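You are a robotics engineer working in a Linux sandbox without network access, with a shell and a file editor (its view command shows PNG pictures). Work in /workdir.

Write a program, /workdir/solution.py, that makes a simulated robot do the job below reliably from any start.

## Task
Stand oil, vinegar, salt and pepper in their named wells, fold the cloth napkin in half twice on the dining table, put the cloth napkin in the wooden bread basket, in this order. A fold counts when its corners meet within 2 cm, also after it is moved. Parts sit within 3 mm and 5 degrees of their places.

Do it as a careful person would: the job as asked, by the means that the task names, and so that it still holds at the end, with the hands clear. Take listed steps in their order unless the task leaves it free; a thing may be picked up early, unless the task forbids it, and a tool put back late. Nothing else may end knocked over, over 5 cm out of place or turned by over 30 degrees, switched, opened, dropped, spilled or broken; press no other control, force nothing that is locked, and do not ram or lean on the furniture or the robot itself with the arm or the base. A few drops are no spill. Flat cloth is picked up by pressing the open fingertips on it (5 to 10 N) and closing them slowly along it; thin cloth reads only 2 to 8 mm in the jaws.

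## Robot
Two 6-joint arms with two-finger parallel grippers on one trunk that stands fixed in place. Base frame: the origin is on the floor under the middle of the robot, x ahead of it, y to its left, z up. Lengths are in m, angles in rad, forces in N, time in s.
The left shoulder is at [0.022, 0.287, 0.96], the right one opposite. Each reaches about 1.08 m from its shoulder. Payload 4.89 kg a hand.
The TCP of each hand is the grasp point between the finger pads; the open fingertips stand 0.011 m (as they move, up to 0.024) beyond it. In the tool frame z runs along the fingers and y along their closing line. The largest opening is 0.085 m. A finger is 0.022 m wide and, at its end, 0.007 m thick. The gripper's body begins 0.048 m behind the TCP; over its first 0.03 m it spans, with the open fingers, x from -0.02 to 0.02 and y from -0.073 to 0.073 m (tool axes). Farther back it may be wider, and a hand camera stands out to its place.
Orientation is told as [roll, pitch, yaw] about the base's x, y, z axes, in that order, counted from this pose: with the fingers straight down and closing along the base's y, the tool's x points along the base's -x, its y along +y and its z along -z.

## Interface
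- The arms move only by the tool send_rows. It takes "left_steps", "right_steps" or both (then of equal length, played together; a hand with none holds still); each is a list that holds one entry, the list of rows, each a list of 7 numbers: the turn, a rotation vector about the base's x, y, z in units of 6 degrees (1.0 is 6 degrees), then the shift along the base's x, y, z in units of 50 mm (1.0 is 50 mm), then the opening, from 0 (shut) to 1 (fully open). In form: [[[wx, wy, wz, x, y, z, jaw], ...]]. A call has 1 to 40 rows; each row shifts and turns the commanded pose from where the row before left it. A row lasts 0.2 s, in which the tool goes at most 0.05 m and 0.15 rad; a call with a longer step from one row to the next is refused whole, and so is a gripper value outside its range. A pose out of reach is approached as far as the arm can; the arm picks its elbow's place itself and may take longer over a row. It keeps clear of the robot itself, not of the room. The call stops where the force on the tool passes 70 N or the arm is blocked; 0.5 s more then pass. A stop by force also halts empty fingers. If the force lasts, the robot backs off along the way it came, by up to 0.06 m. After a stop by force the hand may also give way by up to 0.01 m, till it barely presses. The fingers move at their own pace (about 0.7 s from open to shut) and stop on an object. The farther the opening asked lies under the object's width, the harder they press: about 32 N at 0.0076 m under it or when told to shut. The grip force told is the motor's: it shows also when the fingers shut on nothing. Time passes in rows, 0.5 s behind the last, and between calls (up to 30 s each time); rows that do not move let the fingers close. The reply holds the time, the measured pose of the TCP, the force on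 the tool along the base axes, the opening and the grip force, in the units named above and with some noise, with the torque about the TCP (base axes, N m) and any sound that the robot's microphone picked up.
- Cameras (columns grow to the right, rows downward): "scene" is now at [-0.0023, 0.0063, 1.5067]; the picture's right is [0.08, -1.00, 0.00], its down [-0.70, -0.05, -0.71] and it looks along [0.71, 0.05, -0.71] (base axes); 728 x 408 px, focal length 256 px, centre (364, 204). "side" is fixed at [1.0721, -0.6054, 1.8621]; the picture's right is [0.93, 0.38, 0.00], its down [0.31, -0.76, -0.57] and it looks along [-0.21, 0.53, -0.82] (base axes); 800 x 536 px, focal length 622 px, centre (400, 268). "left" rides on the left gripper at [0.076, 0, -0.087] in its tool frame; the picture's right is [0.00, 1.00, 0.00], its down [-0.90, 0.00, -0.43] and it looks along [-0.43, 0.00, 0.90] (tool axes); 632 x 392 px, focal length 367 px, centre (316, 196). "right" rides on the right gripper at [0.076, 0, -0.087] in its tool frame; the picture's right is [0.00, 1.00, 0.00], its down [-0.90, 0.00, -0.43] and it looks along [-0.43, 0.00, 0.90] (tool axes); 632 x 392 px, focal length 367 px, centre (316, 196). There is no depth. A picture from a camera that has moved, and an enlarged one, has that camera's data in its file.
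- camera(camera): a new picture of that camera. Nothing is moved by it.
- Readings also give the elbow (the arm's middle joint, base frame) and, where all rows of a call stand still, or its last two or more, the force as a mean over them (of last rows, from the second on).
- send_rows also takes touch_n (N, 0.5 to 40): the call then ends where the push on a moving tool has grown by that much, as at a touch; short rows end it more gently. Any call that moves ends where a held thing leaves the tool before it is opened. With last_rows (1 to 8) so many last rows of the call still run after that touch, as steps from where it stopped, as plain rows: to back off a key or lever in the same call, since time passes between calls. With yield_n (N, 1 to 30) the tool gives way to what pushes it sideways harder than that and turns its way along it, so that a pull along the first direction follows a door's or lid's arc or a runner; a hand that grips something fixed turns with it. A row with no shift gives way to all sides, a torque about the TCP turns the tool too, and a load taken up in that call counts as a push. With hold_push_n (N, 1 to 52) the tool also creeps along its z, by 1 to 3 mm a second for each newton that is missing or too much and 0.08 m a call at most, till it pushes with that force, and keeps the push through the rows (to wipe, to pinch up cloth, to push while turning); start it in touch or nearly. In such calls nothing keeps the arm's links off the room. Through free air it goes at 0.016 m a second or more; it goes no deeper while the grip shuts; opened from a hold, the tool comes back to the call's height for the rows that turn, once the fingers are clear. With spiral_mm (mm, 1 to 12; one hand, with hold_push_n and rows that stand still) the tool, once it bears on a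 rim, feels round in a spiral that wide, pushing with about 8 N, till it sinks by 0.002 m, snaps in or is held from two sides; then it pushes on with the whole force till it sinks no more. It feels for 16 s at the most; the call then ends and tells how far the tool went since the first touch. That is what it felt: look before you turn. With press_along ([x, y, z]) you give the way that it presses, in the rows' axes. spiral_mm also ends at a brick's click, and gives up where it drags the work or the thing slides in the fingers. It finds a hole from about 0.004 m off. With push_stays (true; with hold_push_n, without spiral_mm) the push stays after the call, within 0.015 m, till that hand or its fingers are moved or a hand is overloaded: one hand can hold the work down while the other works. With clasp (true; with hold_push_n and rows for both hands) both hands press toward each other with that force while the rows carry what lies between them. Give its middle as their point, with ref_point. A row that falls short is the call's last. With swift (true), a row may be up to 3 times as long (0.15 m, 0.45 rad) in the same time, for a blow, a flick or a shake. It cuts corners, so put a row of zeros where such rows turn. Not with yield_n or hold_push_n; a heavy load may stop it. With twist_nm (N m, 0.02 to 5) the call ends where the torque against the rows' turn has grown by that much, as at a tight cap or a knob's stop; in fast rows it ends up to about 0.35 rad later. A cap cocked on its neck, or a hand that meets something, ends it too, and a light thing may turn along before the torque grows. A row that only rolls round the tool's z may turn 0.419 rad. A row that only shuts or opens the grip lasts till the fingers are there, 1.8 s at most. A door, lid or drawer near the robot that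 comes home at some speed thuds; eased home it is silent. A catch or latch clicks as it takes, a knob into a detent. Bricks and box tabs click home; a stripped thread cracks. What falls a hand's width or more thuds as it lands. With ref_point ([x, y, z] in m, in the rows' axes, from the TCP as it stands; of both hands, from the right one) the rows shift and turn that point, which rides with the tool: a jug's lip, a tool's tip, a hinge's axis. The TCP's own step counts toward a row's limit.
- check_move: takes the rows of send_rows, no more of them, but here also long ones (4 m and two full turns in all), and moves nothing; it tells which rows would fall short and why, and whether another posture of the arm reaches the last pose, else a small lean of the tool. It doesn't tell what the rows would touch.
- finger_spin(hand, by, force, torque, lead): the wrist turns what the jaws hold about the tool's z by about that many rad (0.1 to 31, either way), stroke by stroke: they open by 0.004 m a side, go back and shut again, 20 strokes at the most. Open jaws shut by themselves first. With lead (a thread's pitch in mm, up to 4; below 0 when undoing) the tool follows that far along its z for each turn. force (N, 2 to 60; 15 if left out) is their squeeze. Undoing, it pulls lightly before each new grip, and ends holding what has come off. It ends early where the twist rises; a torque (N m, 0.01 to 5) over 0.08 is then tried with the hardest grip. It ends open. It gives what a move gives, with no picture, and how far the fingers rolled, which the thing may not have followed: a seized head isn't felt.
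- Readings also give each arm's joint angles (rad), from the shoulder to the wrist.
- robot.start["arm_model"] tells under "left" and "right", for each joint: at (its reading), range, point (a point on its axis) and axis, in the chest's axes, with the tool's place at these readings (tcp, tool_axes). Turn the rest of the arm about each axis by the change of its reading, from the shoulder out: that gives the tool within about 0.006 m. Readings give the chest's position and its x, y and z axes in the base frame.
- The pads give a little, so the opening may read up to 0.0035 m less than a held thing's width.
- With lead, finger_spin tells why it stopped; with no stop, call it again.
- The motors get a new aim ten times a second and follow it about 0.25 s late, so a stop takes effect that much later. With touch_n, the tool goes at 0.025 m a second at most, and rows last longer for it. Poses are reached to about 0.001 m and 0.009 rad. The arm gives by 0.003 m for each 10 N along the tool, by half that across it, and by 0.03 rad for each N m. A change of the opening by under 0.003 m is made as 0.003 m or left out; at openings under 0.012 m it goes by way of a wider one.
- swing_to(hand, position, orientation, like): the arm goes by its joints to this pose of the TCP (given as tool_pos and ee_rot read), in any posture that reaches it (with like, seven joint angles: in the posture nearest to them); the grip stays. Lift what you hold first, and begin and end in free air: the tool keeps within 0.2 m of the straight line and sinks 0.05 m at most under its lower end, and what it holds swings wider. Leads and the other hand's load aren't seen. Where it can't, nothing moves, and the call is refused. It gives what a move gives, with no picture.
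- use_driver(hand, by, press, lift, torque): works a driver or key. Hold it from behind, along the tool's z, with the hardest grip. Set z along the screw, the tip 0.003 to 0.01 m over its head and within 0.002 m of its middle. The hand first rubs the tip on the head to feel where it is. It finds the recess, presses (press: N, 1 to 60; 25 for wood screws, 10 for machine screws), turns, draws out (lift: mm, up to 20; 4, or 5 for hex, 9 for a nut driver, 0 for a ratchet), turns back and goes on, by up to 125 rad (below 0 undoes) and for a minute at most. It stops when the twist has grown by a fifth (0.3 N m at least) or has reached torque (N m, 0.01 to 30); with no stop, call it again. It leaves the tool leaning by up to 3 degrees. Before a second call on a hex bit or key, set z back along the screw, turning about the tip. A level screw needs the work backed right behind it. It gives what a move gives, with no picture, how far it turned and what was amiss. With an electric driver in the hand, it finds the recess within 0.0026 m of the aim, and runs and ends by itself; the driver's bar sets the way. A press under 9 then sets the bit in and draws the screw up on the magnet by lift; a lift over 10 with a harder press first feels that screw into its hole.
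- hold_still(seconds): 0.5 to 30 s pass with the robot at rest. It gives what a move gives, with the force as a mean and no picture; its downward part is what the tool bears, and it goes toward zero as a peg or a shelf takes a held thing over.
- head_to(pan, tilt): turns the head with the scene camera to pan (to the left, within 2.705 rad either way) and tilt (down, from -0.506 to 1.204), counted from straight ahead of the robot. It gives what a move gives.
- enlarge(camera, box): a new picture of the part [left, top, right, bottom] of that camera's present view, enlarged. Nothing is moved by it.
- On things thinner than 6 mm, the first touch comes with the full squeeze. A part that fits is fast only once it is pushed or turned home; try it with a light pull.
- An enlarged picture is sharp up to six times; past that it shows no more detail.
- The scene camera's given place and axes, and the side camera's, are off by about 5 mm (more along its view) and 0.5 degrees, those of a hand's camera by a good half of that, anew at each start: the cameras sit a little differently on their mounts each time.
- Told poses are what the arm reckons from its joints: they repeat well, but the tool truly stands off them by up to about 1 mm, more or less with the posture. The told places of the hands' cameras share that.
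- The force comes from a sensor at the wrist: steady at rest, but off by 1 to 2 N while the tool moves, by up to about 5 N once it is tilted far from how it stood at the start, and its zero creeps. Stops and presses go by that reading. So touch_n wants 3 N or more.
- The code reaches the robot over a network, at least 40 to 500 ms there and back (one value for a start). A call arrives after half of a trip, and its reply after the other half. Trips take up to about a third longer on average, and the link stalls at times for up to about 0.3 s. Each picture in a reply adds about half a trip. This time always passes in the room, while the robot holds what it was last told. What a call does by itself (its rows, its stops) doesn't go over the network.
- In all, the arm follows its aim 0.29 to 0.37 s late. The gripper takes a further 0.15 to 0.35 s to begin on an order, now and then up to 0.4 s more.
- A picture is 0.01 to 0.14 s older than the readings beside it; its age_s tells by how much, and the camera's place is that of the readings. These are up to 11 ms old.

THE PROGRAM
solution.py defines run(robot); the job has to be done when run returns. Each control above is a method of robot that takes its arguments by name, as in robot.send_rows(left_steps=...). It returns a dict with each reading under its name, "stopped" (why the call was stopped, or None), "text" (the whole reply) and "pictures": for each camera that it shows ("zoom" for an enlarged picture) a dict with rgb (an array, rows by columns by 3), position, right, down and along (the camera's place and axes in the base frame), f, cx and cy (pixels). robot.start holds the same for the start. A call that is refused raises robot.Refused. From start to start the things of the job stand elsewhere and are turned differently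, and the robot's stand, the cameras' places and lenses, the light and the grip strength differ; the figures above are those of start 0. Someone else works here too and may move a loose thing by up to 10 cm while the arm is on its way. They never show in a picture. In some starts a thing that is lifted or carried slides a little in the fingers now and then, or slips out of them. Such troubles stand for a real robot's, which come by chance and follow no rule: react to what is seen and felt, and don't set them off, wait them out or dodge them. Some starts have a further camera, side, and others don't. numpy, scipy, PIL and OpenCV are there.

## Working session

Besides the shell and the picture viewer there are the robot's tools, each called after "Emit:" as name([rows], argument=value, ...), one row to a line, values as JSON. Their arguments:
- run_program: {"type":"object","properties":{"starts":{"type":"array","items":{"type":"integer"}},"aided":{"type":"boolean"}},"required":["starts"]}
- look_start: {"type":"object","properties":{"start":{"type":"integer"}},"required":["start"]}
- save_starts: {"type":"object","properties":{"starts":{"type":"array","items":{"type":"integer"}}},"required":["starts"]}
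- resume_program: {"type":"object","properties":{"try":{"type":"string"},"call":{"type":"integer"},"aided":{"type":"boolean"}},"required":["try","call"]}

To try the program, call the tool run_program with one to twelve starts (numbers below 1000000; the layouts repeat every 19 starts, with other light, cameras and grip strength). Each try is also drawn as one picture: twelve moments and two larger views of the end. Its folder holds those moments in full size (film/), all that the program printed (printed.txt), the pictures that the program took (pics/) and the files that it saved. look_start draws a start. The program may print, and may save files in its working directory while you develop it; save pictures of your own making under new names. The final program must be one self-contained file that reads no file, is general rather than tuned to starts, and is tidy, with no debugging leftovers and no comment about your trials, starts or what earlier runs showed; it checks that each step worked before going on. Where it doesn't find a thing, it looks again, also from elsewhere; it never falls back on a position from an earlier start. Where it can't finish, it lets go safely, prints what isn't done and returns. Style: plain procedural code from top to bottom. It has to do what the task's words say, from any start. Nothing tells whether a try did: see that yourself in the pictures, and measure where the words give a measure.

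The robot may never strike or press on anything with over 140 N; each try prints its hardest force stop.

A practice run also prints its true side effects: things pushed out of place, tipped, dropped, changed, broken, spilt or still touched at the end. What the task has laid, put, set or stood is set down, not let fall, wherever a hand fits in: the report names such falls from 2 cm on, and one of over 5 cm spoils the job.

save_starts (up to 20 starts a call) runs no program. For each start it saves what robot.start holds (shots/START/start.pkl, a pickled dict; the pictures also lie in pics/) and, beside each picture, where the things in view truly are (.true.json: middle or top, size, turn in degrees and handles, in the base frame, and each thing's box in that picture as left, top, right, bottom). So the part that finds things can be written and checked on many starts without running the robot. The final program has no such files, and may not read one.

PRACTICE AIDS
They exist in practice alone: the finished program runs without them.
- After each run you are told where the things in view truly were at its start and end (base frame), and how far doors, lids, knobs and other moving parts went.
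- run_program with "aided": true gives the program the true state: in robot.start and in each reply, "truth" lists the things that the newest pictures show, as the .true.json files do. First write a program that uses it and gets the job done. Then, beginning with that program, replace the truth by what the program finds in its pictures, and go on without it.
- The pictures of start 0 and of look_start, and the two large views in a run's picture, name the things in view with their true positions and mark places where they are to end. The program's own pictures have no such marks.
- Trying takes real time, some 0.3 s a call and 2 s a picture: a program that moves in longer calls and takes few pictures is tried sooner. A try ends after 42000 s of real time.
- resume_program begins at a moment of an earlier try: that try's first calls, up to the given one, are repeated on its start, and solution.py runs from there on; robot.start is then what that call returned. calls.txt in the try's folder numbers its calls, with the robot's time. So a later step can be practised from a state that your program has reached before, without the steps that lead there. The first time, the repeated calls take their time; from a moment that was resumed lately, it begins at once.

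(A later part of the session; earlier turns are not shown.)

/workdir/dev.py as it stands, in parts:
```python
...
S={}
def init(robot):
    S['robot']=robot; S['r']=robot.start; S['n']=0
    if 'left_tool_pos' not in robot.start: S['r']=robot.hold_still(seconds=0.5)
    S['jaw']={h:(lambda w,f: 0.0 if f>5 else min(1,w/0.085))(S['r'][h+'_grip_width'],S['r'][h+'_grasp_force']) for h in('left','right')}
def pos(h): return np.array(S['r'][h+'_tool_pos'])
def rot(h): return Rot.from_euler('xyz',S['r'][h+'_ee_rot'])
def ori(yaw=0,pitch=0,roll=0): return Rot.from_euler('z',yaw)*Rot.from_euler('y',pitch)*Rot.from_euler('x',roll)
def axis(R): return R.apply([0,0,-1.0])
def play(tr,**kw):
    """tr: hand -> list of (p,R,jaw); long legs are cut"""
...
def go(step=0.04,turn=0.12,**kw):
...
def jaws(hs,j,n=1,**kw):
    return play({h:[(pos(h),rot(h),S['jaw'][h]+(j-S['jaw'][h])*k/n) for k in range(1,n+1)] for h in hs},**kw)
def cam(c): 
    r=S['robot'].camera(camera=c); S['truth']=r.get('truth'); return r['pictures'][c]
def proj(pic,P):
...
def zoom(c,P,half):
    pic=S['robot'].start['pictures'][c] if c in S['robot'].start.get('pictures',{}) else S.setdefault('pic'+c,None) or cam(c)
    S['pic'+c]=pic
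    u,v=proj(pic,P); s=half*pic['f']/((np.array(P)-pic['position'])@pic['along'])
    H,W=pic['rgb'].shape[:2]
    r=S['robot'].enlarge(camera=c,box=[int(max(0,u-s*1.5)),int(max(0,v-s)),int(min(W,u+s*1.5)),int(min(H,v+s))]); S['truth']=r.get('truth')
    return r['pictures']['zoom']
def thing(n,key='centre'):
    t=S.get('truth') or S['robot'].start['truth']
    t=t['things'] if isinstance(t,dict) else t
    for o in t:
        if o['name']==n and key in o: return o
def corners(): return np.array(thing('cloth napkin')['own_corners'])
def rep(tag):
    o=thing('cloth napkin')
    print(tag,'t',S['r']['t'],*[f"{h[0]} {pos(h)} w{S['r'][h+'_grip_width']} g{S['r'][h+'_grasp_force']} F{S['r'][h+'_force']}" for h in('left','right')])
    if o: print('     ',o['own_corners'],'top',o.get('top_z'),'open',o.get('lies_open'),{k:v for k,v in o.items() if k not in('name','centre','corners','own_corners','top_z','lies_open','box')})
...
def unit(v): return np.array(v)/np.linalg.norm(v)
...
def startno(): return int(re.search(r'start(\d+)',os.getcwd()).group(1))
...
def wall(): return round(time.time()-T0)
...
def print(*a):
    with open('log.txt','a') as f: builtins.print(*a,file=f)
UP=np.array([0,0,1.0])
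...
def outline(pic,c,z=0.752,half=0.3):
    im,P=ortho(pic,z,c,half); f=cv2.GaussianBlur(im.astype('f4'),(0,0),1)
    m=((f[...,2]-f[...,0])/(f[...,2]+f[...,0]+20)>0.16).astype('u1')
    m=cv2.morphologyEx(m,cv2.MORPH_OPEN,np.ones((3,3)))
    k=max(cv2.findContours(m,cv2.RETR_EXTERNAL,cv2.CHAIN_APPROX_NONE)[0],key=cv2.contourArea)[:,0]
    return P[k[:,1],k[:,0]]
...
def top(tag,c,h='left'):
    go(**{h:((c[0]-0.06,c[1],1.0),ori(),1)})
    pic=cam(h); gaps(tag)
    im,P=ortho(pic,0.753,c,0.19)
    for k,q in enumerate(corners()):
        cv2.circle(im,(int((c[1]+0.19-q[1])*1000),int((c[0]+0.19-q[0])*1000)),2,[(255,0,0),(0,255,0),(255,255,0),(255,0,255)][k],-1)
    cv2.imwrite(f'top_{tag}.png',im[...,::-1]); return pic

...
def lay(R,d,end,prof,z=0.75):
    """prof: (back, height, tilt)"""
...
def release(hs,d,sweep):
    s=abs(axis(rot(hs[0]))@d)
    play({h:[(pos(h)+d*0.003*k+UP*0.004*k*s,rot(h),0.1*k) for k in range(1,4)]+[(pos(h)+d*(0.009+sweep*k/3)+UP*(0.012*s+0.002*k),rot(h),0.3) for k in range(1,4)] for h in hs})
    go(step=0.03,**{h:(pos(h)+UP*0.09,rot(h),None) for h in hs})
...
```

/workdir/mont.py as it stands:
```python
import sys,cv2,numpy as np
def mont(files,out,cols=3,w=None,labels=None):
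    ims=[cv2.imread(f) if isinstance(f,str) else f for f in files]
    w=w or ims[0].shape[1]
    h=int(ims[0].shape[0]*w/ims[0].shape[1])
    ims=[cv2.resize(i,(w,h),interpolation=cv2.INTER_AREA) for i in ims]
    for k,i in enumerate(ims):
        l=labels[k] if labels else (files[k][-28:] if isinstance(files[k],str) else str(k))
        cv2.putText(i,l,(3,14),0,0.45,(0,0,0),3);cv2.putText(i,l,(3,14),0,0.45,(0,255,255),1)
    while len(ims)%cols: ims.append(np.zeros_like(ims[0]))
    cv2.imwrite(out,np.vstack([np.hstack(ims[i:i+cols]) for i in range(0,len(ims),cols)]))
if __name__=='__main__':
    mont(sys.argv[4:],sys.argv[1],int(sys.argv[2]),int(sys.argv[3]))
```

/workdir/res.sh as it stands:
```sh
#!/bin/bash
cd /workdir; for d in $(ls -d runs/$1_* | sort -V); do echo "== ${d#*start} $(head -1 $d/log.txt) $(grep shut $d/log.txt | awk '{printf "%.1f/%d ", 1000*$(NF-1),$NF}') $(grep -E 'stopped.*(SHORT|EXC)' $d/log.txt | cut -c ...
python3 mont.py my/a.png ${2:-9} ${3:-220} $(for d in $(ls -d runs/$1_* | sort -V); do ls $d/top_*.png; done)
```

View /workdir/my/a.png

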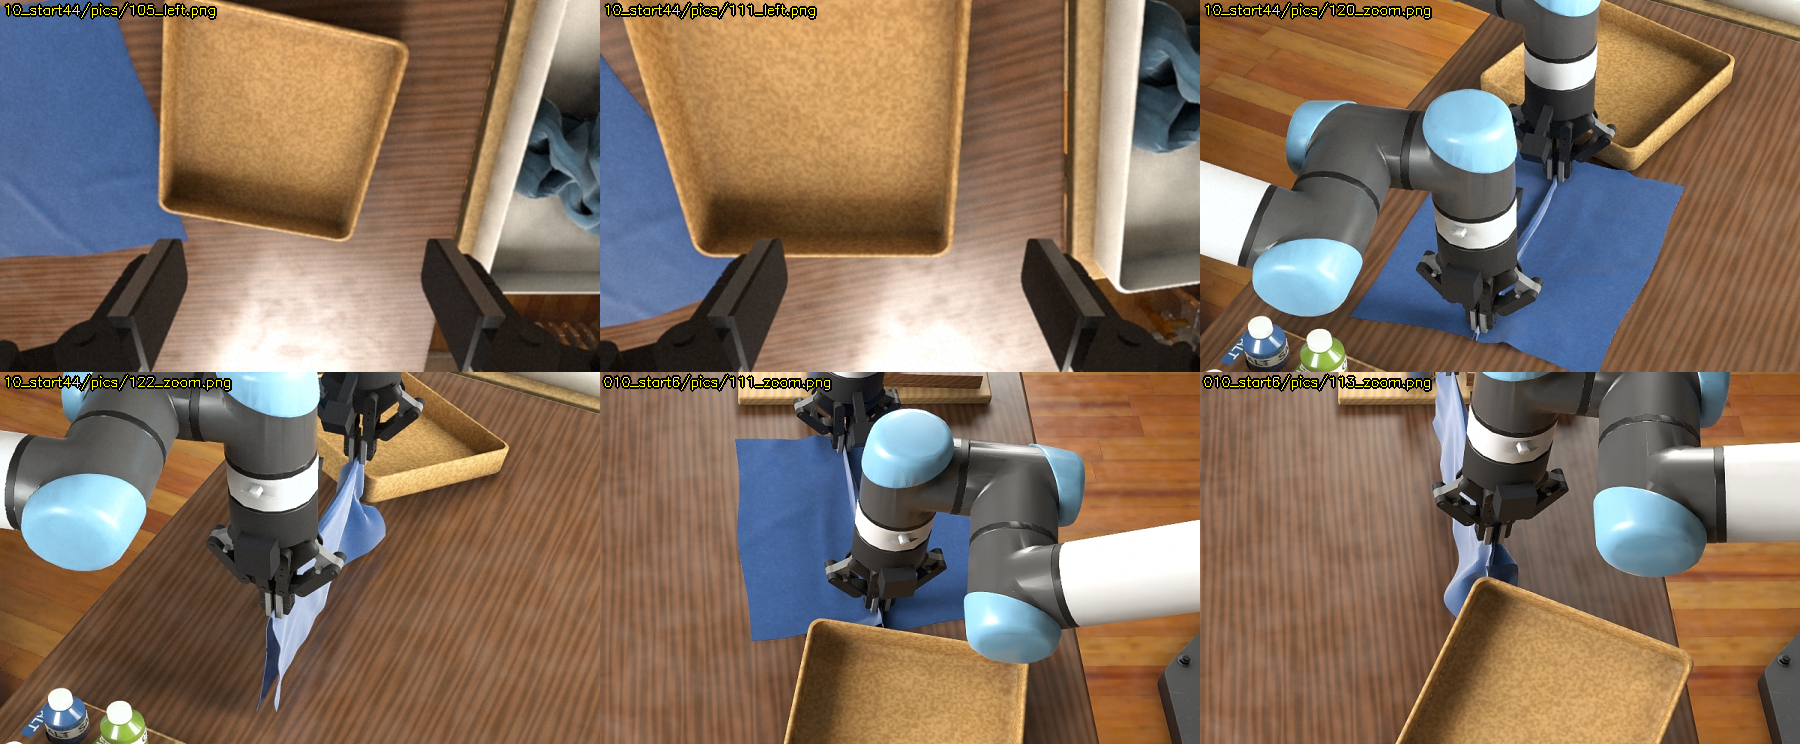

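```bash
cd /workdir
cat >> dev.py <<'E'
def pinch4(tg,w,up,push=7,z=0.75,re=0.014):
    tp={h:np.array([xy[0],xy[1],z])-axis(R)*0.024 for h,(xy,R) in tg.items()}
    j=w/0.085
    go(**{h:(tp[h]+[0,0,0.05],tg[h][1],j) for h in tg})
    go(step=0.02,**{h:(tp[h]+[0,0,0.004],tg[h][1],j) for h in tg})
    play({h:[(pos(h),rot(h),j)]*5+[(pos(h),rot(h),j*(1-k/4)) for k in range(1,5)] for h in tg},hold_push_n=push)
    a={h:[(S['r'][h+'_grip_width'],S['r'][h+'_grasp_force'])] for h in tg}
    if up:
        je=re/0.085
        play({h:[(pos(h),rot(h),je)]+[(pos(h)+UP*up,rot(h),je)]*3+[(pos(h)+UP*up,rot(h),0)]*2 for h in tg})
    for h in tg: print('  shut',h,S['r']['t'],wall(),pos(h),S['r'][h+'_force'],'first',a[h][0][0],a[h][0][1],S['r'][h+'_grip_width'],S['r'][h+'_grasp_force'])
E
sed -i 's/{printf "%.1f\/%d ", 1000\*$(NF-1),$NF}/{printf "%.1f>%.1f\/%d ", 1000*$(NF-3),1000*$(NF-1),$NF}/' res.sh
cat > solution.py <<'E'
import sys; sys.path.insert(0,'/workdir')
from dev import *
# basket mode, w2, up2, w3, up3
PAR={6:('v',65,8,45,0),25:('diag',65,8,45,0),44:('lift',65,8,45,0),
     0:('-',60,8,45,0),1:('-',60,12,45,6),2:('-',60,8,45,6),3:('-',65,12,45,0),4:('-',65,8,40,0),5:('-',70,12,40,6),7:('-',70,8,45,0),8:('-',75,12,45,6),9:('-',75,15,50,6)}
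def st(tag,h='right'):
    r=S['r']; print(' ',tag,r['t'],pos(h),r[h+'_force'],r[h+'_grip_width'],r['stopped'])
@guard
def run(robot):
    init(robot); V=startno(); print(PAR[V]); bm,w2,up2,w3,up3=[x/1000 if type(x)==int else x for x in PAR[V]]
    w1=0.038; ins=0.03; tilt=0.5; tilt3=0.25
    c=corners(); bk=thing('wooden bread basket','yaw'); NR,FR,FL,NL=c
    u=unit(FR+FL-NR-NL); v=np.array([-u[1],u[0],0]); yaw=np.arctan2(u[1],u[0])
    Z=lambda: zoom('side' if 'side' in robot.start['pictures'] else 'scene',(0.78,0.12,0.79),0.22)
    def bask(bk):
        Bc=np.array(bk.get('centre',bk.get('top'))); Bc[2]=0.754; by=(np.radians(bk['yaw'])+np.pi/4)%(np.pi/2)-np.pi/4
        return Bc,np.array([-np.sin(by),np.cos(by),0]),ori(by)
    Bc,d,Rb=bask(bk)
    if bm!='-':
        e=np.array([d[1],-d[0],0]); hook=Bc+0.105*(e-d); hook[2]=0.75; P=hook-v*0.26
        if bm=='v': F=Bc+0.088*e*0.6+d*0.085; dr=unit((F-hook)*[1,1,0])
        if bm=='diag': F=Bc-0.02*e+d*0.085; dr=unit((F-hook)*[1,1,0])
        if bm=='lift': F=Bc+0.05*e+d*0.111; dr=unit((F-hook)*[1,1,0])
        jl=0.4 if bm=='lift' else 0
        go(right=(P+UP*0.15,ori(yaw-np.pi/2),0.3),left=(F+UP*0.15,Rb,jl))
        go(right=(P+UP*0.03,ori(yaw-np.pi/2),0.3),left=(F+UP*0.034,Rb,jl))
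        if bm=='lift': jaws(['left'],0); st('rim','left')
        play({'right':[(pos('right'),rot('right'),0.3)]*6},hold_push_n=25,push_stays=True); st('hold')
        if bm=='lift': go(step=0.004,left=(pos('left')+UP*0.008,Rb,None))
        for k in range(6):
            go(step=0.004,left=(pos('left')+dr*0.008,Rb,None)); st('push','left'); print('     R',S['r']['right_force'])
            if np.linalg.norm(S['r']['left_force'])>30: break
        Z(); rep('pushed0')
        if bm=='lift': go(step=0.004,left=(pos('left')-UP*0.008,Rb,None)); jaws(['left'],0.4)
        go(left=(pos('left')-dr*0.005+UP*0.1,Rb,None),right=(pos('right')+UP*0.15,rot('right'),None))
        go(left=((0.8,0.25,1.05),ori(),1),right=((0.7,-0.2,1.05),rot('right'),None)); cam('left'); bk=thing('wooden bread basket','yaw'); print(bk); Bc,d,Rb=bask(bk)
        NR,FR,FL,NL=corners(); rep('pushed'); u=unit(FR+FL-NR-NL); v=np.array([-u[1],u[0],0]); yaw=np.arctan2(u[1],u[0])
    R={'right':ori(yaw-np.pi/2),'left':ori(yaw+np.pi/2)}; H=list(R)
    g={'right':(NR+FR)/2+v*ins,'left':(NL+FL)/2-v*ins}
    go(**{h:([g[h][0]-0.03,g[h][1],0.97],R[h],w1/0.085) for h in g})
    pinch4({h:(g[h],R[h]) for h in g},w1,0)
    l=0.15-w1/2
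    go(step=0.02,**{h:(pos(h)+UP*(l+0.02),R[h],0) for h in H})
    lay(R,-u,{h:g[h]-u*0.12 for h in H},[(0.18,l+0.022,0.3),(0.0,0.01,0.55)])
    release(H,-u,0.025)
    go(right=((0.6,-0.35,1.05),ori(),1),left=((0.7,0.05,1.0),ori(),1))
    mid=np.array([0.77,0.045,0.75]); pic=top('1',mid); rep('fold1')
    if bm!='-': return
    def box(pic):
        P=outline(pic,mid); s=P@u; t=P@v
        sm=(s.max()+s.min())/2; tm=(t.max()+t.min())/2
        a=abs(s-sm)<0.04; b=abs(t-tm)<0.04
        return np.median(s[b&(s<sm)]),np.median(s[b&(s>sm)]),np.median(t[a&(t<tm)]),np.median(t[a&(t>tm)])
    c=corners(); v=unit((c[2]+c[3]-c[0]-c[1])*[1,1,0]); u=np.array([v[1],-v[0],0]); yaw=np.arctan2(u[1],u[0])
    s0,s1,t0,t1=box(pic); print('box',s0,s1,t0,t1)
    tm=c.mean(0)@v; print('tm',tm,(t0+t1)/2)
    G=u*(s0+s1)/2+v*tm; Rl=ori(yaw)
    pinch4({'left':(G,Rl)},w2,up2); l=0.155-w2/2+up2
    go(step=0.02,left=((*pos('left')[:2],0.775+l+0.035),Rl,0)); Z(); rep('hang2')
    lay({'left':Rl},v,{'left':G+v*0.04},[(0.18,l+0.03,0.15),(0.125,l-0.015,0.25),(0,0.008+0.008*np.sin(tilt),tilt)]); rep('end2')
    release(['left'],v,0.035)
    pic=top('2',mid); rep('fold2')
    s0,s1,t0,t1=box(pic); print('box',s0,s1,t0,t1)
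    pinch4({'left':(u*(s0+s1)/2+v*(t1-w3/2+0.004),Rl)},w3,up3)
    go(step=0.025,left=(pos('left')+UP*0.175,Rl,0)); Z(); rep('lifted')
    lay({'left':Rb},d,{'left':Bc+d*0.04},[(0.205,0.17,0),(0.195,0.13,0),(0.07,0.058,0),(0.035,0.03,tilt3/2),(0,0.012,tilt3)],z=0.754)
    release(['left'],d,0.012)
    top('3',Bc); rep('final'); print('wall',wall())
E
```

```text
(no output)
```

Emit:
run_program(starts=[6,25,44,0,1,2,3,4,5,7,8,9], aided=true)

```text
start 6: the program ran to its end; ended at 68 s after 25 calls; force stops 0; side effects: none; picture: runs/011_start6/film.png
truly, at the start (base frame, m): oil cruet middle [0.925, -0.285, 0.816], turned 0.0 degrees; vinegar cruet middle [0.85, -0.195, 0.816], turned 0.0 degrees; salt cellar middle [0.925, -0.195, 0.803], turned 0.0 degrees; pepper pot middle [0.85, -0.285, 0.803], turned 0.0 degrees; cloth napkin middle [0.821, 0.051, 0.751], its own corners [[0.686, -0.125, 0.751], [0.985, -0.085, 0.751], [0.951, 0.217, 0.751], [0.651, 0.177, 0.751]], 100% lying open; dining table top [1.0, 0.05, 0.75], turned 0.0 degrees; wooden bread basket top [0.793, 0.338, 0.754], turned -101.0 degrees; cruet stand middle [0.72, -0.24, 0.779], turned -90.0 degrees; wooden bread basket middle [0.793, 0.338, 0.77], turned -101.0 degrees; cruet board middle [0.8, -0.24, 0.758], turned -90.0 degrees
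truly, at the end (base frame, m): oil cruet middle [0.925, -0.285, 0.816], turned 0.0 degrees; vinegar cruet middle [0.85, -0.195, 0.816], turned 0.0 degrees; salt cellar middle [0.925, -0.195, 0.803], turned 0.0 degrees; pepper pot middle [0.85, -0.285, 0.803], turned 0.0 degrees; cloth napkin middle [0.766, 0.049, 0.751], its own corners [[0.85, -0.102, 0.751], [0.847, -0.1, 0.753], [0.833, 0.201, 0.751], [0.825, 0.201, 0.751]], 52% lying open; dining table top [1.0, 0.05, 0.75], turned 0.0 degrees; wooden bread basket top [0.801, 0.37, 0.754], turned -98.0 degrees; cruet stand middle [0.72, -0.24, 0.779], turned -90.0 degrees; cruet board middle [0.8, -0.24, 0.758], turned -90.0 degrees; wooden bread basket middle [0.801, 0.37, 0.77], turned -98.0 degrees
truly, parts that move: green mailer left front ear turns from 90 (shut) to 0 (open) degrees: -0 at the start, -0 to -0 on the way, -0 at the end; green mailer front wall turns from 90 (shut) to 0 (open) degrees: 0 at the start, 0 to 0 on the way, 0 at the end; green mailer right front ear turns from 90 (shut) to 0 (open) degrees: -0 at the start, -0 to -0 on the way, -0 at the end

start 25: the program ran to its end; ended at 60 s after 25 calls; force stops 0; side effects: none; picture: runs/011_start25/film.png
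truly, at the start (base frame, m): oil cruet middle [0.925, -0.285, 0.816], turned 0.0 degrees; vinegar cruet middle [0.85, -0.195, 0.816], turned 0.0 degrees; salt cellar middle [0.925, -0.195, 0.803], turned 0.0 degrees; pepper pot middle [0.85, -0.285, 0.803], turned 0.0 degrees; cloth napkin middle [0.821, 0.051, 0.751], its own corners [[0.686, -0.125, 0.751], [0.985, -0.085, 0.751], [0.951, 0.217, 0.751], [0.651, 0.177, 0.751]], 100% lying open; dining table top [1.0, 0.05, 0.75], turned 0.0 degrees; wooden bread basket top [0.793, 0.338, 0.754], turned -101.0 degrees; cruet stand middle [0.72, -0.24, 0.779], turned -90.0 degrees; cruet board middle [0.8, -0.24, 0.758], turned -90.0 degrees
truly, at the end (base frame, m): oil cruet middle [0.925, -0.285, 0.816], turned 0.0 degrees; vinegar cruet middle [0.85, -0.195, 0.816], turned 0.0 degrees; salt cellar middle [0.925, -0.195, 0.803], turned 0.0 degrees; pepper pot middle [0.85, -0.285, 0.803], turned 0.0 degrees; cloth napkin middle [0.746, 0.042, 0.752], its own corners [[0.848, -0.094, 0.751], [0.847, -0.1, 0.753], [0.8, 0.199, 0.751], [0.773, 0.201, 0.751]], 53% lying open; dining table top [1.0, 0.05, 0.75], turned 0.0 degrees; wooden bread basket top [0.732, 0.338, 0.754], turned -133.0 degrees; cruet stand middle [0.72, -0.24, 0.779], turned -90.0 degrees; cruet board middle [0.8, -0.24, 0.758], turned -90.0 degrees; wooden bread basket middle [0.732, 0.338, 0.77], turned -133.0 degrees
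truly, parts that move: green mailer left front ear turns from 90 (shut) to 0 (open) degrees: -0 at the start, -0 to -0 on the way, -0 at the end; green mailer front wall turns from 90 (shut) to 0 (open) degrees: 0 at the start, 0 to 0 on the way, 0 at the end; green mailer right front ear turns from 90 (shut) to 0 (open) degrees: -0 at the start, -0 to -0 on the way, -0 at the end

start 44: the program ran to its end; ended at 60 s after 29 calls; force stops 0; side effects: none; picture: runs/011_start44/film.png
truly, at the start (base frame, m): oil cruet middle [0.925, -0.285, 0.816], turned 0.0 degrees; vinegar cruet middle [0.85, -0.195, 0.816], turned 0.0 degrees; salt cellar middle [0.925, -0.195, 0.803], turned 0.0 degrees; pepper pot middle [0.85, -0.285, 0.803], turned 0.0 degrees; cloth napkin middle [0.821, 0.051, 0.751], its own corners [[0.686, -0.125, 0.751], [0.985, -0.085, 0.751], [0.951, 0.217, 0.751], [0.651, 0.177, 0.751]], 100% lying open; dining table top [1.0, 0.05, 0.75], turned 0.0 degrees; wooden bread basket top [0.793, 0.338, 0.754], turned -101.0 degrees; cruet stand middle [0.72, -0.24, 0.779], turned -90.0 degrees; cruet board middle [0.8, -0.24, 0.758], turned -90.0 degrees; wooden bread basket middle [0.793, 0.338, 0.77], turned -101.0 degrees
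truly, at the end (base frame, m): oil cruet middle [0.925, -0.285, 0.816], turned 0.0 degrees; vinegar cruet middle [0.85, -0.195, 0.816], turned 0.0 degrees; salt cellar middle [0.925, -0.195, 0.803], turned 0.0 degrees; pepper pot middle [0.85, -0.285, 0.803], turned 0.0 degrees; cloth napkin middle [0.763, 0.044, 0.751], its own corners [[0.848, -0.107, 0.751], [0.846, -0.105, 0.753], [0.828, 0.196, 0.751], [0.822, 0.196, 0.751]], 52% lying open; dining table top [1.0, 0.05, 0.75], turned 0.0 degrees; wooden bread basket top [0.791, 0.385, 0.754], turned -101.0 degrees; cruet stand middle [0.72, -0.24, 0.779], turned -90.0 degrees; cruet board middle [0.8, -0.24, 0.758], turned -90.0 degrees; wooden bread basket middle [0.791, 0.385, 0.77], turned -101.0 degrees
truly, parts that move: green mailer left front ear turns from 90 (shut) to 0 (open) degrees: -0 at the start, -0 to -0 on the way, -0 at the end; green mailer front wall turns from 90 (shut) to 0 (open) degrees: 0 at the start, 0 to 0 on the way, 0 at the end; green mailer right front ear turns from 90 (shut) to 0 (open) degrees: -0 at the start, -0 to -0 on the way, -0 at the end

start 0: the program ran to its end; ended at 86 s after 35 calls; force stops 0; side effects: none; picture: runs/011_start0/film.png
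truly, at the start (base frame, m): oil cruet middle [0.925, -0.285, 0.816], turned 0.0 degrees; vinegar cruet middle [0.85, -0.195, 0.816], turned 0.0 degrees; salt cellar middle [0.925, -0.195, 0.803], turned 0.0 degrees; pepper pot middle [0.85, -0.285, 0.803], turned 0.0 degrees; cloth napkin middle [0.821, 0.051, 0.751], its own corners [[0.686, -0.125, 0.751], [0.985, -0.085, 0.751], [0.952, 0.217, 0.751], [0.651, 0.177, 0.751]], 100% lying open; dining table top [1.0, 0.05, 0.75], turned 0.0 degrees; wooden bread basket top [0.824, 0.378, 0.754], turned -54.0 degrees; cruet stand middle [0.72, -0.24, 0.779], turned -90.0 degrees; wooden bread basket middle [0.824, 0.378, 0.77], turned -54.0 degrees
truly, at the end (base frame, m): oil cruet middle [0.925, -0.285, 0.816], turned 0.0 degrees; vinegar cruet middle [0.85, -0.195, 0.816], turned 0.0 degrees; salt cellar middle [0.925, -0.195, 0.803], turned 0.0 degrees; pepper pot middle [0.85, -0.285, 0.803], turned 0.0 degrees; cloth napkin middle [0.819, 0.379, 0.758], its own corners [[0.925, 0.347, 0.755], [0.919, 0.349, 0.76], [0.911, 0.337, 0.755], [0.909, 0.344, 0.755]], 25% lying open; dining table top [1.0, 0.05, 0.75], turned 0.0 degrees; wooden bread basket top [0.824, 0.378, 0.754], turned -54.0 degrees; wooden bread basket middle [0.824, 0.378, 0.77], turned -54.0 degrees; cruet stand middle [0.72, -0.24, 0.779], turned -90.0 degrees; cruet board middle [0.8, -0.24, 0.758], turned -90.0 degrees; blue gym shorts middle [0.82, 0.748, 0.785], its own corners (two of the hem, then the upper outer ends) [[0.851, 0.791, 0.755], [0.753, 0.771, 0.755], [0.754, 0.809, 0.774], [0.83, 0.858, 0.756]], the middle of its top edge [0.734, 0.746, 0.807], 21% lying open; shallow washing basket middle [0.81, 0.74, 0.772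], turned 0.0 degrees
truly, parts that move: green mailer right front ear turns from 90 (shut) to 0 (open) degrees: -0 at the start, -0 to -0 on the way, -0 at the end; green mailer front wall turns from 90 (shut) to 0 (open) degrees: 0 at the start, 0 to 0 on the way, 0 at the end; green mailer left front ear turns from 90 (shut) to 0 (open) degrees: -0 at the start, -0 to -0 on the way, -0 at the end

start 1: the program ran to its end; ended at 90 s after 36 calls; force stops 0; side effects: none; picture: runs/011_start1/film.png
truly, at the start (base frame, m): oil cruet middle [0.925, -0.285, 0.816], turned 0.0 degrees; vinegar cruet middle [0.85, -0.195, 0.816], turned 0.0 degrees; salt cellar middle [0.925, -0.195, 0.803], turned 0.0 degrees; pepper pot middle [0.85, -0.285, 0.803], turned 0.0 degrees; cloth napkin middle [0.821, 0.051, 0.751], its own corners [[0.686, -0.125, 0.751], [0.985, -0.085, 0.751], [0.952, 0.217, 0.751], [0.651, 0.177, 0.751]], 100% lying open; dining table top [1.0, 0.05, 0.75], turned 0.0 degrees; wooden bread basket top [0.828, 0.387, 0.754], turned -104.0 degrees; cruet stand middle [0.72, -0.24, 0.779], turned -90.0 degrees; cruet board middle [0.8, -0.24, 0.758], turned -90.0 degrees; wooden bread basket middle [0.828, 0.387, 0.77], turned -104.0 degrees
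truly, at the end (base frame, m): oil cruet middle [0.925, -0.285, 0.816], turned 0.0 degrees; vinegar cruet middle [0.85, -0.195, 0.816], turned 0.0 degrees; salt cellar middle [0.925, -0.195, 0.803], turned 0.0 degrees; pepper pot middle [0.85, -0.285, 0.803], turned 0.0 degrees; cloth napkin middle [0.832, 0.385, 0.759], its own corners [[0.891, 0.29, 0.755], [0.877, 0.292, 0.755], [0.861, 0.296, 0.755], [0.878, 0.301, 0.755]], 25% lying open; dining table top [1.0, 0.05, 0.75], turned 0.0 degrees; wooden bread basket top [0.828, 0.387, 0.754], turned -104.0 degrees; wooden bread basket middle [0.828, 0.387, 0.77], turned -104.0 degrees; cruet stand middle [0.72, -0.24, 0.779], turned -90.0 degrees; cruet board middle [0.8, -0.24, 0.758], turned -90.0 degrees; blue gym shorts middle [0.82, 0.748, 0.785], its own corners (two of the hem, then the upper outer ends) [[0.851, 0.791, 0.755], [0.753, 0.771, 0.755], [0.754, 0.809, 0.774], [0.83, 0.858, 0.756]], the middle of its top edge [0.734, 0.746, 0.807], 21% lying open; shallow washing basket middle [0.81, 0.74, 0.772], turned 0.0 degrees
truly, parts that move: green mailer right front ear turns from 90 (shut) to 0 (open) degrees: -0 at the start, -0 to -0 on the way, -0 at the end; green mailer front wall turns from 90 (shut) to 0 (open) degrees: 0 at the start, 0 to 0 on the way, 0 at the end; green mailer left front ear turns from 90 (shut) to 0 (open) degrees: -0 at the start, -0 to -0 on the way, -0 at the end

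start 2: the program ran to its end; ended at 96 s after 36 calls; force stops 0; side effects: none; picture: runs/011_start2/film.png
truly, at the start (base frame, m): oil cruet middle [0.925, -0.285, 0.816], turned 0.0 degrees; vinegar cruet middle [0.85, -0.195, 0.816], turned 0.0 degrees; salt cellar middle [0.925, -0.195, 0.803], turned 0.0 degrees; pepper pot middle [0.85, -0.285, 0.803], turned 0.0 degrees; cloth napkin middle [0.821, 0.051, 0.751], its own corners [[0.686, -0.125, 0.751], [0.985, -0.085, 0.751], [0.952, 0.217, 0.751], [0.651, 0.177, 0.751]], 100% lying open; dining table top [1.0, 0.05, 0.75], turned 0.0 degrees; wooden bread basket top [0.8, 0.367, 0.754], turned -72.0 degrees; cruet stand middle [0.72, -0.24, 0.779], turned -90.0 degrees; cruet board middle [0.8, -0.24, 0.758], turned -90.0 degrees
truly, at the end (base frame, m): oil cruet middle [0.925, -0.285, 0.816], turned 0.0 degrees; vinegar cruet middle [0.85, -0.195, 0.816], turned 0.0 degrees; salt cellar middle [0.925, -0.195, 0.803], turned 0.0 degrees; pepper pot middle [0.85, -0.285, 0.803], turned 0.0 degrees; cloth napkin middle [0.803, 0.366, 0.758], its own corners [[0.9, 0.308, 0.755], [0.896, 0.322, 0.759], [0.891, 0.314, 0.755], [0.888, 0.317, 0.755]], 25% lying open; dining table top [1.0, 0.05, 0.75], turned 0.0 degrees; wooden bread basket top [0.8, 0.367, 0.754], turned -72.0 degrees; wooden bread basket middle [0.8, 0.367, 0.77], turned -72.0 degrees; cruet stand middle [0.72, -0.24, 0.779], turned -90.0 degrees; cruet board middle [0.8, -0.24, 0.758], turned -90.0 degrees; blue gym shorts middle [0.82, 0.748, 0.785], its own corners (two of the hem, then the upper outer ends) [[0.851, 0.791, 0.755], [0.753, 0.771, 0.755], [0.754, 0.809, 0.774], [0.83, 0.858, 0.756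]], the middle of its top edge [0.734, 0.746, 0.807], 21% lying open
truly, parts that move: green mailer right front ear turns from 90 (shut) to 0 (open) degrees: -0 at the start, -0 to -0 on the way, -0 at the end; green mailer front wall turns from 90 (shut) to 0 (open) degrees: 0 at the start, 0 to 0 on the way, 0 at the end; green mailer left front ear turns from 90 (shut) to 0 (open) degrees: -0 at the start, -0 to -0 on the way, -0 at the end

start 3: the program ran to its end; ended at 93 s after 35 calls; force stops 0; side effects: none; picture: runs/011_start3/film.png
truly, at the start (base frame, m): oil cruet middle [0.925, -0.285, 0.816], turned 0.0 degrees; vinegar cruet middle [0.85, -0.195, 0.816], turned 0.0 degrees; salt cellar middle [0.925, -0.195, 0.803], turned 0.0 degrees; pepper pot middle [0.85, -0.285, 0.803], turned 0.0 degrees; cloth napkin middle [0.821, 0.051, 0.751], its own corners [[0.686, -0.125, 0.751], [0.985, -0.085, 0.751], [0.952, 0.217, 0.751], [0.651, 0.177, 0.751]], 100% lying open; dining table top [1.0, 0.05, 0.75], turned 0.0 degrees; wooden bread basket top [0.808, 0.389, 0.754], turned -73.0 degrees; cruet stand middle [0.72, -0.24, 0.779], turned -90.0 degrees; cruet board middle [0.8, -0.24, 0.758], turned -90.0 degrees
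truly, at the end (base frame, m): oil cruet middle [0.925, -0.285, 0.816], turned 0.0 degrees; vinegar cruet middle [0.85, -0.195, 0.816], turned 0.0 degrees; salt cellar middle [0.925, -0.195, 0.803], turned 0.0 degrees; pepper pot middle [0.85, -0.285, 0.803], turned 0.0 degrees; cloth napkin middle [0.811, 0.393, 0.758], its own corners [[0.908, 0.34, 0.755], [0.903, 0.344, 0.759], [0.897, 0.337, 0.755], [0.896, 0.341, 0.755]], 25% lying open; dining table top [1.0, 0.05, 0.75], turned 0.0 degrees; wooden bread basket top [0.808, 0.389, 0.754], turned -73.0 degrees; wooden bread basket middle [0.808, 0.389, 0.77], turned -73.0 degrees; cruet stand middle [0.72, -0.24, 0.779], turned -90.0 degrees; cruet board middle [0.8, -0.24, 0.758], turned -90.0 degrees; blue gym shorts middle [0.82, 0.748, 0.785], its own corners (two of the hem, then the upper outer ends) [[0.851, 0.791, 0.755], [0.753, 0.771, 0.755], [0.754, 0.809, 0.774], [0.83, 0.858, 0.756]], the middle of its top edge [0.734, 0.746, 0.807], 21% lying open; shallow washing basket middle [0.81, 0.74, 0.772], turned 0.0 degrees
truly, parts that move: green mailer right front ear turns from 90 (shut) to 0 (open) degrees: -0 at the start, -0 to -0 on the way, -0 at the end; green mailer front wall turns from 90 (shut) to 0 (open) degrees: 0 at the start, 0 to 0 on the way, 0 at the end; green mailer left front ear turns from 90 (shut) to 0 (open) degrees: -0 at the start, -0 to -0 on the way, -0 at the end

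start 4: the program ran to its end; ended at 80 s after 35 calls; force stops 0; side effects: none; picture: runs/011_start4/film.png
truly, at the start (base frame, m): oil cruet middle [0.925, -0.285, 0.816], turned 0.0 degrees; vinegar cruet middle [0.85, -0.195, 0.816], turned 0.0 degrees; salt cellar middle [0.925, -0.195, 0.803], turned 0.0 degrees; pepper pot middle [0.85, -0.285, 0.803], turned 0.0 degrees; cloth napkin middle [0.821, 0.051, 0.751], its own corners [[0.686, -0.125, 0.751], [0.985, -0.085, 0.751], [0.952, 0.217, 0.751], [0.651, 0.177, 0.751]], 100% lying open; dining table top [1.0, 0.05, 0.75], turned 0.0 degrees; wooden bread basket top [0.771, 0.339, 0.754], turned -75.0 degrees; cruet stand middle [0.72, -0.24, 0.779], turned -90.0 degrees; cruet board middle [0.8, -0.24, 0.758], turned -90.0 degrees
truly, at the end (base frame, m): oil cruet middle [0.925, -0.285, 0.816], turned 0.0 degrees; vinegar cruet middle [0.85, -0.195, 0.816], turned 0.0 degrees; salt cellar middle [0.925, -0.195, 0.803], turned 0.0 degrees; pepper pot middle [0.85, -0.285, 0.803], turned 0.0 degrees; cloth napkin middle [0.771, 0.334, 0.757], its own corners [[0.86, 0.271, 0.756], [0.856, 0.275, 0.76], [0.855, 0.271, 0.755], [0.854, 0.278, 0.756]], 26% lying open; dining table top [1.0, 0.05, 0.75], turned 0.0 degrees; wooden bread basket top [0.771, 0.339, 0.754], turned -75.0 degrees; wooden bread basket middle [0.771, 0.339, 0.77], turned -75.0 degrees; cruet stand middle [0.72, -0.24, 0.779], turned -90.0 degrees; cruet board middle [0.8, -0.24, 0.758], turned -90.0 degrees
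truly, parts that move: green mailer right front ear turns from 90 (shut) to 0 (open) degrees: -0 at the start, -0 to -0 on the way, -0 at the end; green mailer front wall turns from 90 (shut) to 0 (open) degrees: 0 at the start, 0 to 0 on the way, 0 at the end; green mailer left front ear turns from 90 (shut) to 0 (open) degrees: -0 at the start, -0 to -0 on the way, -0 at the end

start 5: the program ran to its end; ended at 90 s after 36 calls; force stops 0; side effects: none; picture: runs/011_start5/film.png
truly, at the start (base frame, m): oil cruet middle [0.925, -0.285, 0.816], turned 0.0 degrees; vinegar cruet middle [0.85, -0.195, 0.816], turned 0.0 degrees; salt cellar middle [0.925, -0.195, 0.803], turned 0.0 degrees; pepper pot middle [0.85, -0.285, 0.803], turned 0.0 degrees; cloth napkin middle [0.821, 0.051, 0.751], its own corners [[0.686, -0.125, 0.751], [0.985, -0.085, 0.751], [0.952, 0.217, 0.751], [0.651, 0.177, 0.751]], 100% lying open; dining table top [1.0, 0.05, 0.75], turned 0.0 degrees; wooden bread basket top [0.789, 0.403, 0.754], turned -66.0 degrees; cruet stand middle [0.72, -0.24, 0.779], turned -90.0 degrees; cruet board middle [0.8, -0.24, 0.758], turned -90.0 degrees
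truly, at the end (base frame, m): oil cruet middle [0.925, -0.285, 0.816], turned 0.0 degrees; vinegar cruet middle [0.85, -0.195, 0.816], turned 0.0 degrees; salt cellar middle [0.925, -0.195, 0.803], turned 0.0 degrees; pepper pot middle [0.85, -0.285, 0.803], turned 0.0 degrees; cloth napkin middle [0.79, 0.403, 0.758], its own corners [[0.883, 0.369, 0.757], [0.878, 0.373, 0.759], [0.89, 0.35, 0.755], [0.887, 0.351, 0.756]], 28% lying open; dining table top [1.0, 0.05, 0.75], turned 0.0 degrees; wooden bread basket top [0.789, 0.403, 0.754], turned -66.0 degrees; wooden bread basket middle [0.789, 0.403, 0.77], turned -66.0 degrees; cruet stand middle [0.72, -0.24, 0.779], turned -90.0 degrees; cruet board middle [0.8, -0.24, 0.758], turned -90.0 degrees; blue gym shorts middle [0.82, 0.748, 0.785], its own corners (two of the hem, then the upper outer ends) [[0.851, 0.791, 0.755], [0.753, 0.771, 0.755], [0.754, 0.809, 0.774], [0.83, 0.858, 0.756]], the middle of its top edge [0.734, 0.746, 0.807], 21% lying open; shallow washing basket middle [0.81, 0.74, 0.772], turned 0.0 degrees
truly, parts that move: green mailer right front ear turns from 90 (shut) to 0 (open) degrees: -0 at the start, -0 to -0 on the way, -0 at the end; green mailer front wall turns from 90 (shut) to 0 (open) degrees: 0 at the start, 0 to 0 on the way, 0 at the end; green mailer left front ear turns from 90 (shut) to 0 (open) degrees: -0 at the start, -0 to -0 on the way, -0 at the end

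start 7: the program ran to its end; ended at 86 s after 35 calls; force stops 0; side effects: none; picture: runs/011_start7/film.png
truly, at the start (base frame, m): oil cruet middle [0.925, -0.285, 0.816], turned 0.0 degrees; vinegar cruet middle [0.85, -0.195, 0.816], turned 0.0 degrees; salt cellar middle [0.925, -0.195, 0.803], turned 0.0 degrees; pepper pot middle [0.85, -0.285, 0.803], turned 0.0 degrees; cloth napkin middle [0.821, 0.051, 0.751], its own corners [[0.686, -0.125, 0.751], [0.985, -0.085, 0.751], [0.952, 0.217, 0.751], [0.651, 0.177, 0.751]], 100% lying open; dining table top [1.0, 0.05, 0.75], turned 0.0 degrees; wooden bread basket top [0.778, 0.388, 0.754], turned -64.0 degrees; cruet stand middle [0.72, -0.24, 0.779], turned -90.0 degrees; cruet board middle [0.8, -0.24, 0.758], turned -90.0 degrees
truly, at the end (base frame, m): oil cruet middle [0.925, -0.285, 0.816], turned 0.0 degrees; vinegar cruet middle [0.85, -0.195, 0.816], turned 0.0 degrees; salt cellar middle [0.925, -0.195, 0.803], turned 0.0 degrees; pepper pot middle [0.85, -0.285, 0.803], turned 0.0 degrees; cloth napkin middle [0.784, 0.39, 0.76], its own corners [[0.874, 0.335, 0.755], [0.869, 0.342, 0.76], [0.881, 0.345, 0.755], [0.879, 0.354, 0.756]], 25% lying open; dining table top [1.0, 0.05, 0.75], turned 0.0 degrees; wooden bread basket top [0.778, 0.388, 0.754], turned -64.0 degrees; wooden bread basket middle [0.778, 0.388, 0.77], turned -64.0 degrees; cruet stand middle [0.72, -0.24, 0.779], turned -90.0 degrees; cruet board middle [0.8, -0.24, 0.758], turned -90.0 degrees; blue gym shorts middle [0.82, 0.748, 0.785], its own corners (two of the hem, then the upper outer ends) [[0.851, 0.791, 0.755], [0.753, 0.771, 0.755], [0.754, 0.809, 0.774], [0.83, 0.858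, 0.756]], the middle of its top edge [0.734, 0.746, 0.807], 21% lying open; shallow washing basket middle [0.81, 0.74, 0.772], turned 0.0 degrees
truly, parts that move: green mailer right front ear turns from 90 (shut) to 0 (open) degrees: -0 at the start, -0 to -0 on the way, -0 at the end; green mailer front wall turns from 90 (shut) to 0 (open) degrees: 0 at the start, 0 to 0 on the way, 0 at the end; green mailer left front ear turns from 90 (shut) to 0 (open) degrees: -0 at the start, -0 to -0 on the way, -0 at the end

start 8: the program ran to its end; ended at 84 s after 36 calls; force stops 0; side effects: none; picture: runs/011_start8/film.png
truly, at the start (base frame, m): oil cruet middle [0.925, -0.285, 0.816], turned 0.0 degrees; vinegar cruet middle [0.85, -0.195, 0.816], turned 0.0 degrees; salt cellar middle [0.925, -0.195, 0.803], turned 0.0 degrees; pepper pot middle [0.85, -0.285, 0.803], turned 0.0 degrees; cloth napkin middle [0.821, 0.051, 0.751], its own corners [[0.686, -0.125, 0.751], [0.985, -0.085, 0.751], [0.952, 0.217, 0.751], [0.651, 0.177, 0.751]], 100% lying open; dining table top [1.0, 0.05, 0.75], turned 0.0 degrees; wooden bread basket top [0.781, 0.388, 0.754], turned -119.0 degrees; cruet stand middle [0.72, -0.24, 0.779], turned -90.0 degrees; cruet board middle [0.8, -0.24, 0.758], turned -90.0 degrees
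truly, at the end (base frame, m): oil cruet middle [0.925, -0.285, 0.816], turned 0.0 degrees; vinegar cruet middle [0.85, -0.195, 0.816], turned 0.0 degrees; salt cellar middle [0.925, -0.195, 0.803], turned 0.0 degrees; pepper pot middle [0.85, -0.285, 0.803], turned 0.0 degrees; cloth napkin middle [0.788, 0.399, 0.762], its own corners [[0.804, 0.296, 0.755], [0.805, 0.305, 0.759], [0.818, 0.302, 0.755], [0.815, 0.302, 0.755]], 23% lying open; dining table top [1.0, 0.05, 0.75], turned 0.0 degrees; wooden bread basket top [0.781, 0.388, 0.754], turned -119.0 degrees; wooden bread basket middle [0.781, 0.388, 0.77], turned -119.0 degrees; cruet stand middle [0.72, -0.24, 0.779], turned -90.0 degrees; cruet board middle [0.8, -0.24, 0.758], turned -90.0 degrees; blue gym shorts middle [0.82, 0.748, 0.785], its own corners (two of the hem, then the upper outer ends) [[0.851, 0.791, 0.755], [0.753, 0.771, 0.755], [0.754, 0.809, 0.774], [0.83, 0.858, 0.756]], the middle of its top edge [0.734, 0.746, 0.807], 21% lying open; shallow washing basket middle [0.81, 0.74, 0.772], turned 0.0 degrees
truly, parts that move: green mailer right front ear turns from 90 (shut) to 0 (open) degrees: -0 at the start, -0 to -0 on the way, -0 at the end; green mailer front wall turns from 90 (shut) to 0 (open) degrees: 0 at the start, 0 to 0 on the way, 0 at the end; green mailer left front ear turns from 90 (shut) to 0 (open) degrees: -0 at the start, -0 to -0 on the way, -0 at the end

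start 9: the program ran to its end; ended at 80 s after 36 calls; force stops 0; side effects: none; picture: runs/011_start9/film.png
truly, at the start (base frame, m): oil cruet middle [0.925, -0.285, 0.816], turned 0.0 degrees; vinegar cruet middle [0.85, -0.195, 0.816], turned 0.0 degrees; salt cellar middle [0.925, -0.195, 0.803], turned 0.0 degrees; pepper pot middle [0.85, -0.285, 0.803], turned 0.0 degrees; cloth napkin middle [0.821, 0.051, 0.751], its own corners [[0.686, -0.125, 0.751], [0.985, -0.085, 0.751], [0.952, 0.217, 0.751], [0.651, 0.177, 0.751]], 100% lying open; dining table top [1.0, 0.05, 0.75], turned 0.0 degrees; wooden bread basket top [0.773, 0.377, 0.754], turned -112.0 degrees; cruet stand middle [0.72, -0.24, 0.779], turned -90.0 degrees; cruet board middle [0.8, -0.24, 0.758], turned -90.0 degrees
truly, at the end (base frame, m): oil cruet middle [0.925, -0.285, 0.816], turned 0.0 degrees; vinegar cruet middle [0.85, -0.195, 0.816], turned 0.0 degrees; salt cellar middle [0.925, -0.195, 0.803], turned 0.0 degrees; pepper pot middle [0.85, -0.285, 0.803], turned 0.0 degrees; cloth napkin middle [0.781, 0.397, 0.761], its own corners [[0.832, 0.3, 0.755], [0.834, 0.309, 0.758], [0.812, 0.307, 0.755], [0.806, 0.306, 0.756]], 22% lying open; dining table top [1.0, 0.05, 0.75], turned 0.0 degrees; wooden bread basket top [0.773, 0.377, 0.754], turned -112.0 degrees; wooden bread basket middle [0.773, 0.377, 0.77], turned -112.0 degrees; cruet stand middle [0.72, -0.24, 0.779], turned -90.0 degrees; cruet board middle [0.8, -0.24, 0.758], turned -90.0 degrees; blue gym shorts middle [0.82, 0.748, 0.785], its own corners (two of the hem, then the upper outer ends) [[0.851, 0.791, 0.755], [0.753, 0.771, 0.755], [0.754, 0.809, 0.774], [0.83, 0.858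, 0.756]], the middle of its top edge [0.734, 0.746, 0.807], 21% lying open; shallow washing basket middle [0.81, 0.74, 0.772], turned 0.0 degrees
truly, parts that move: green mailer right front ear turns from 90 (shut) to 0 (open) degrees: -0 at the start, -0 to -0 on the way, -0 at the end; green mailer front wall turns from 90 (shut) to 0 (open) degrees: 0 at the start, 0 to 0 on the way, 0 at the end; green mailer left front ear turns from 90 (shut) to 0 (open) degrees: -0 at the start, -0 to -0 on the way, -0 at the end
```

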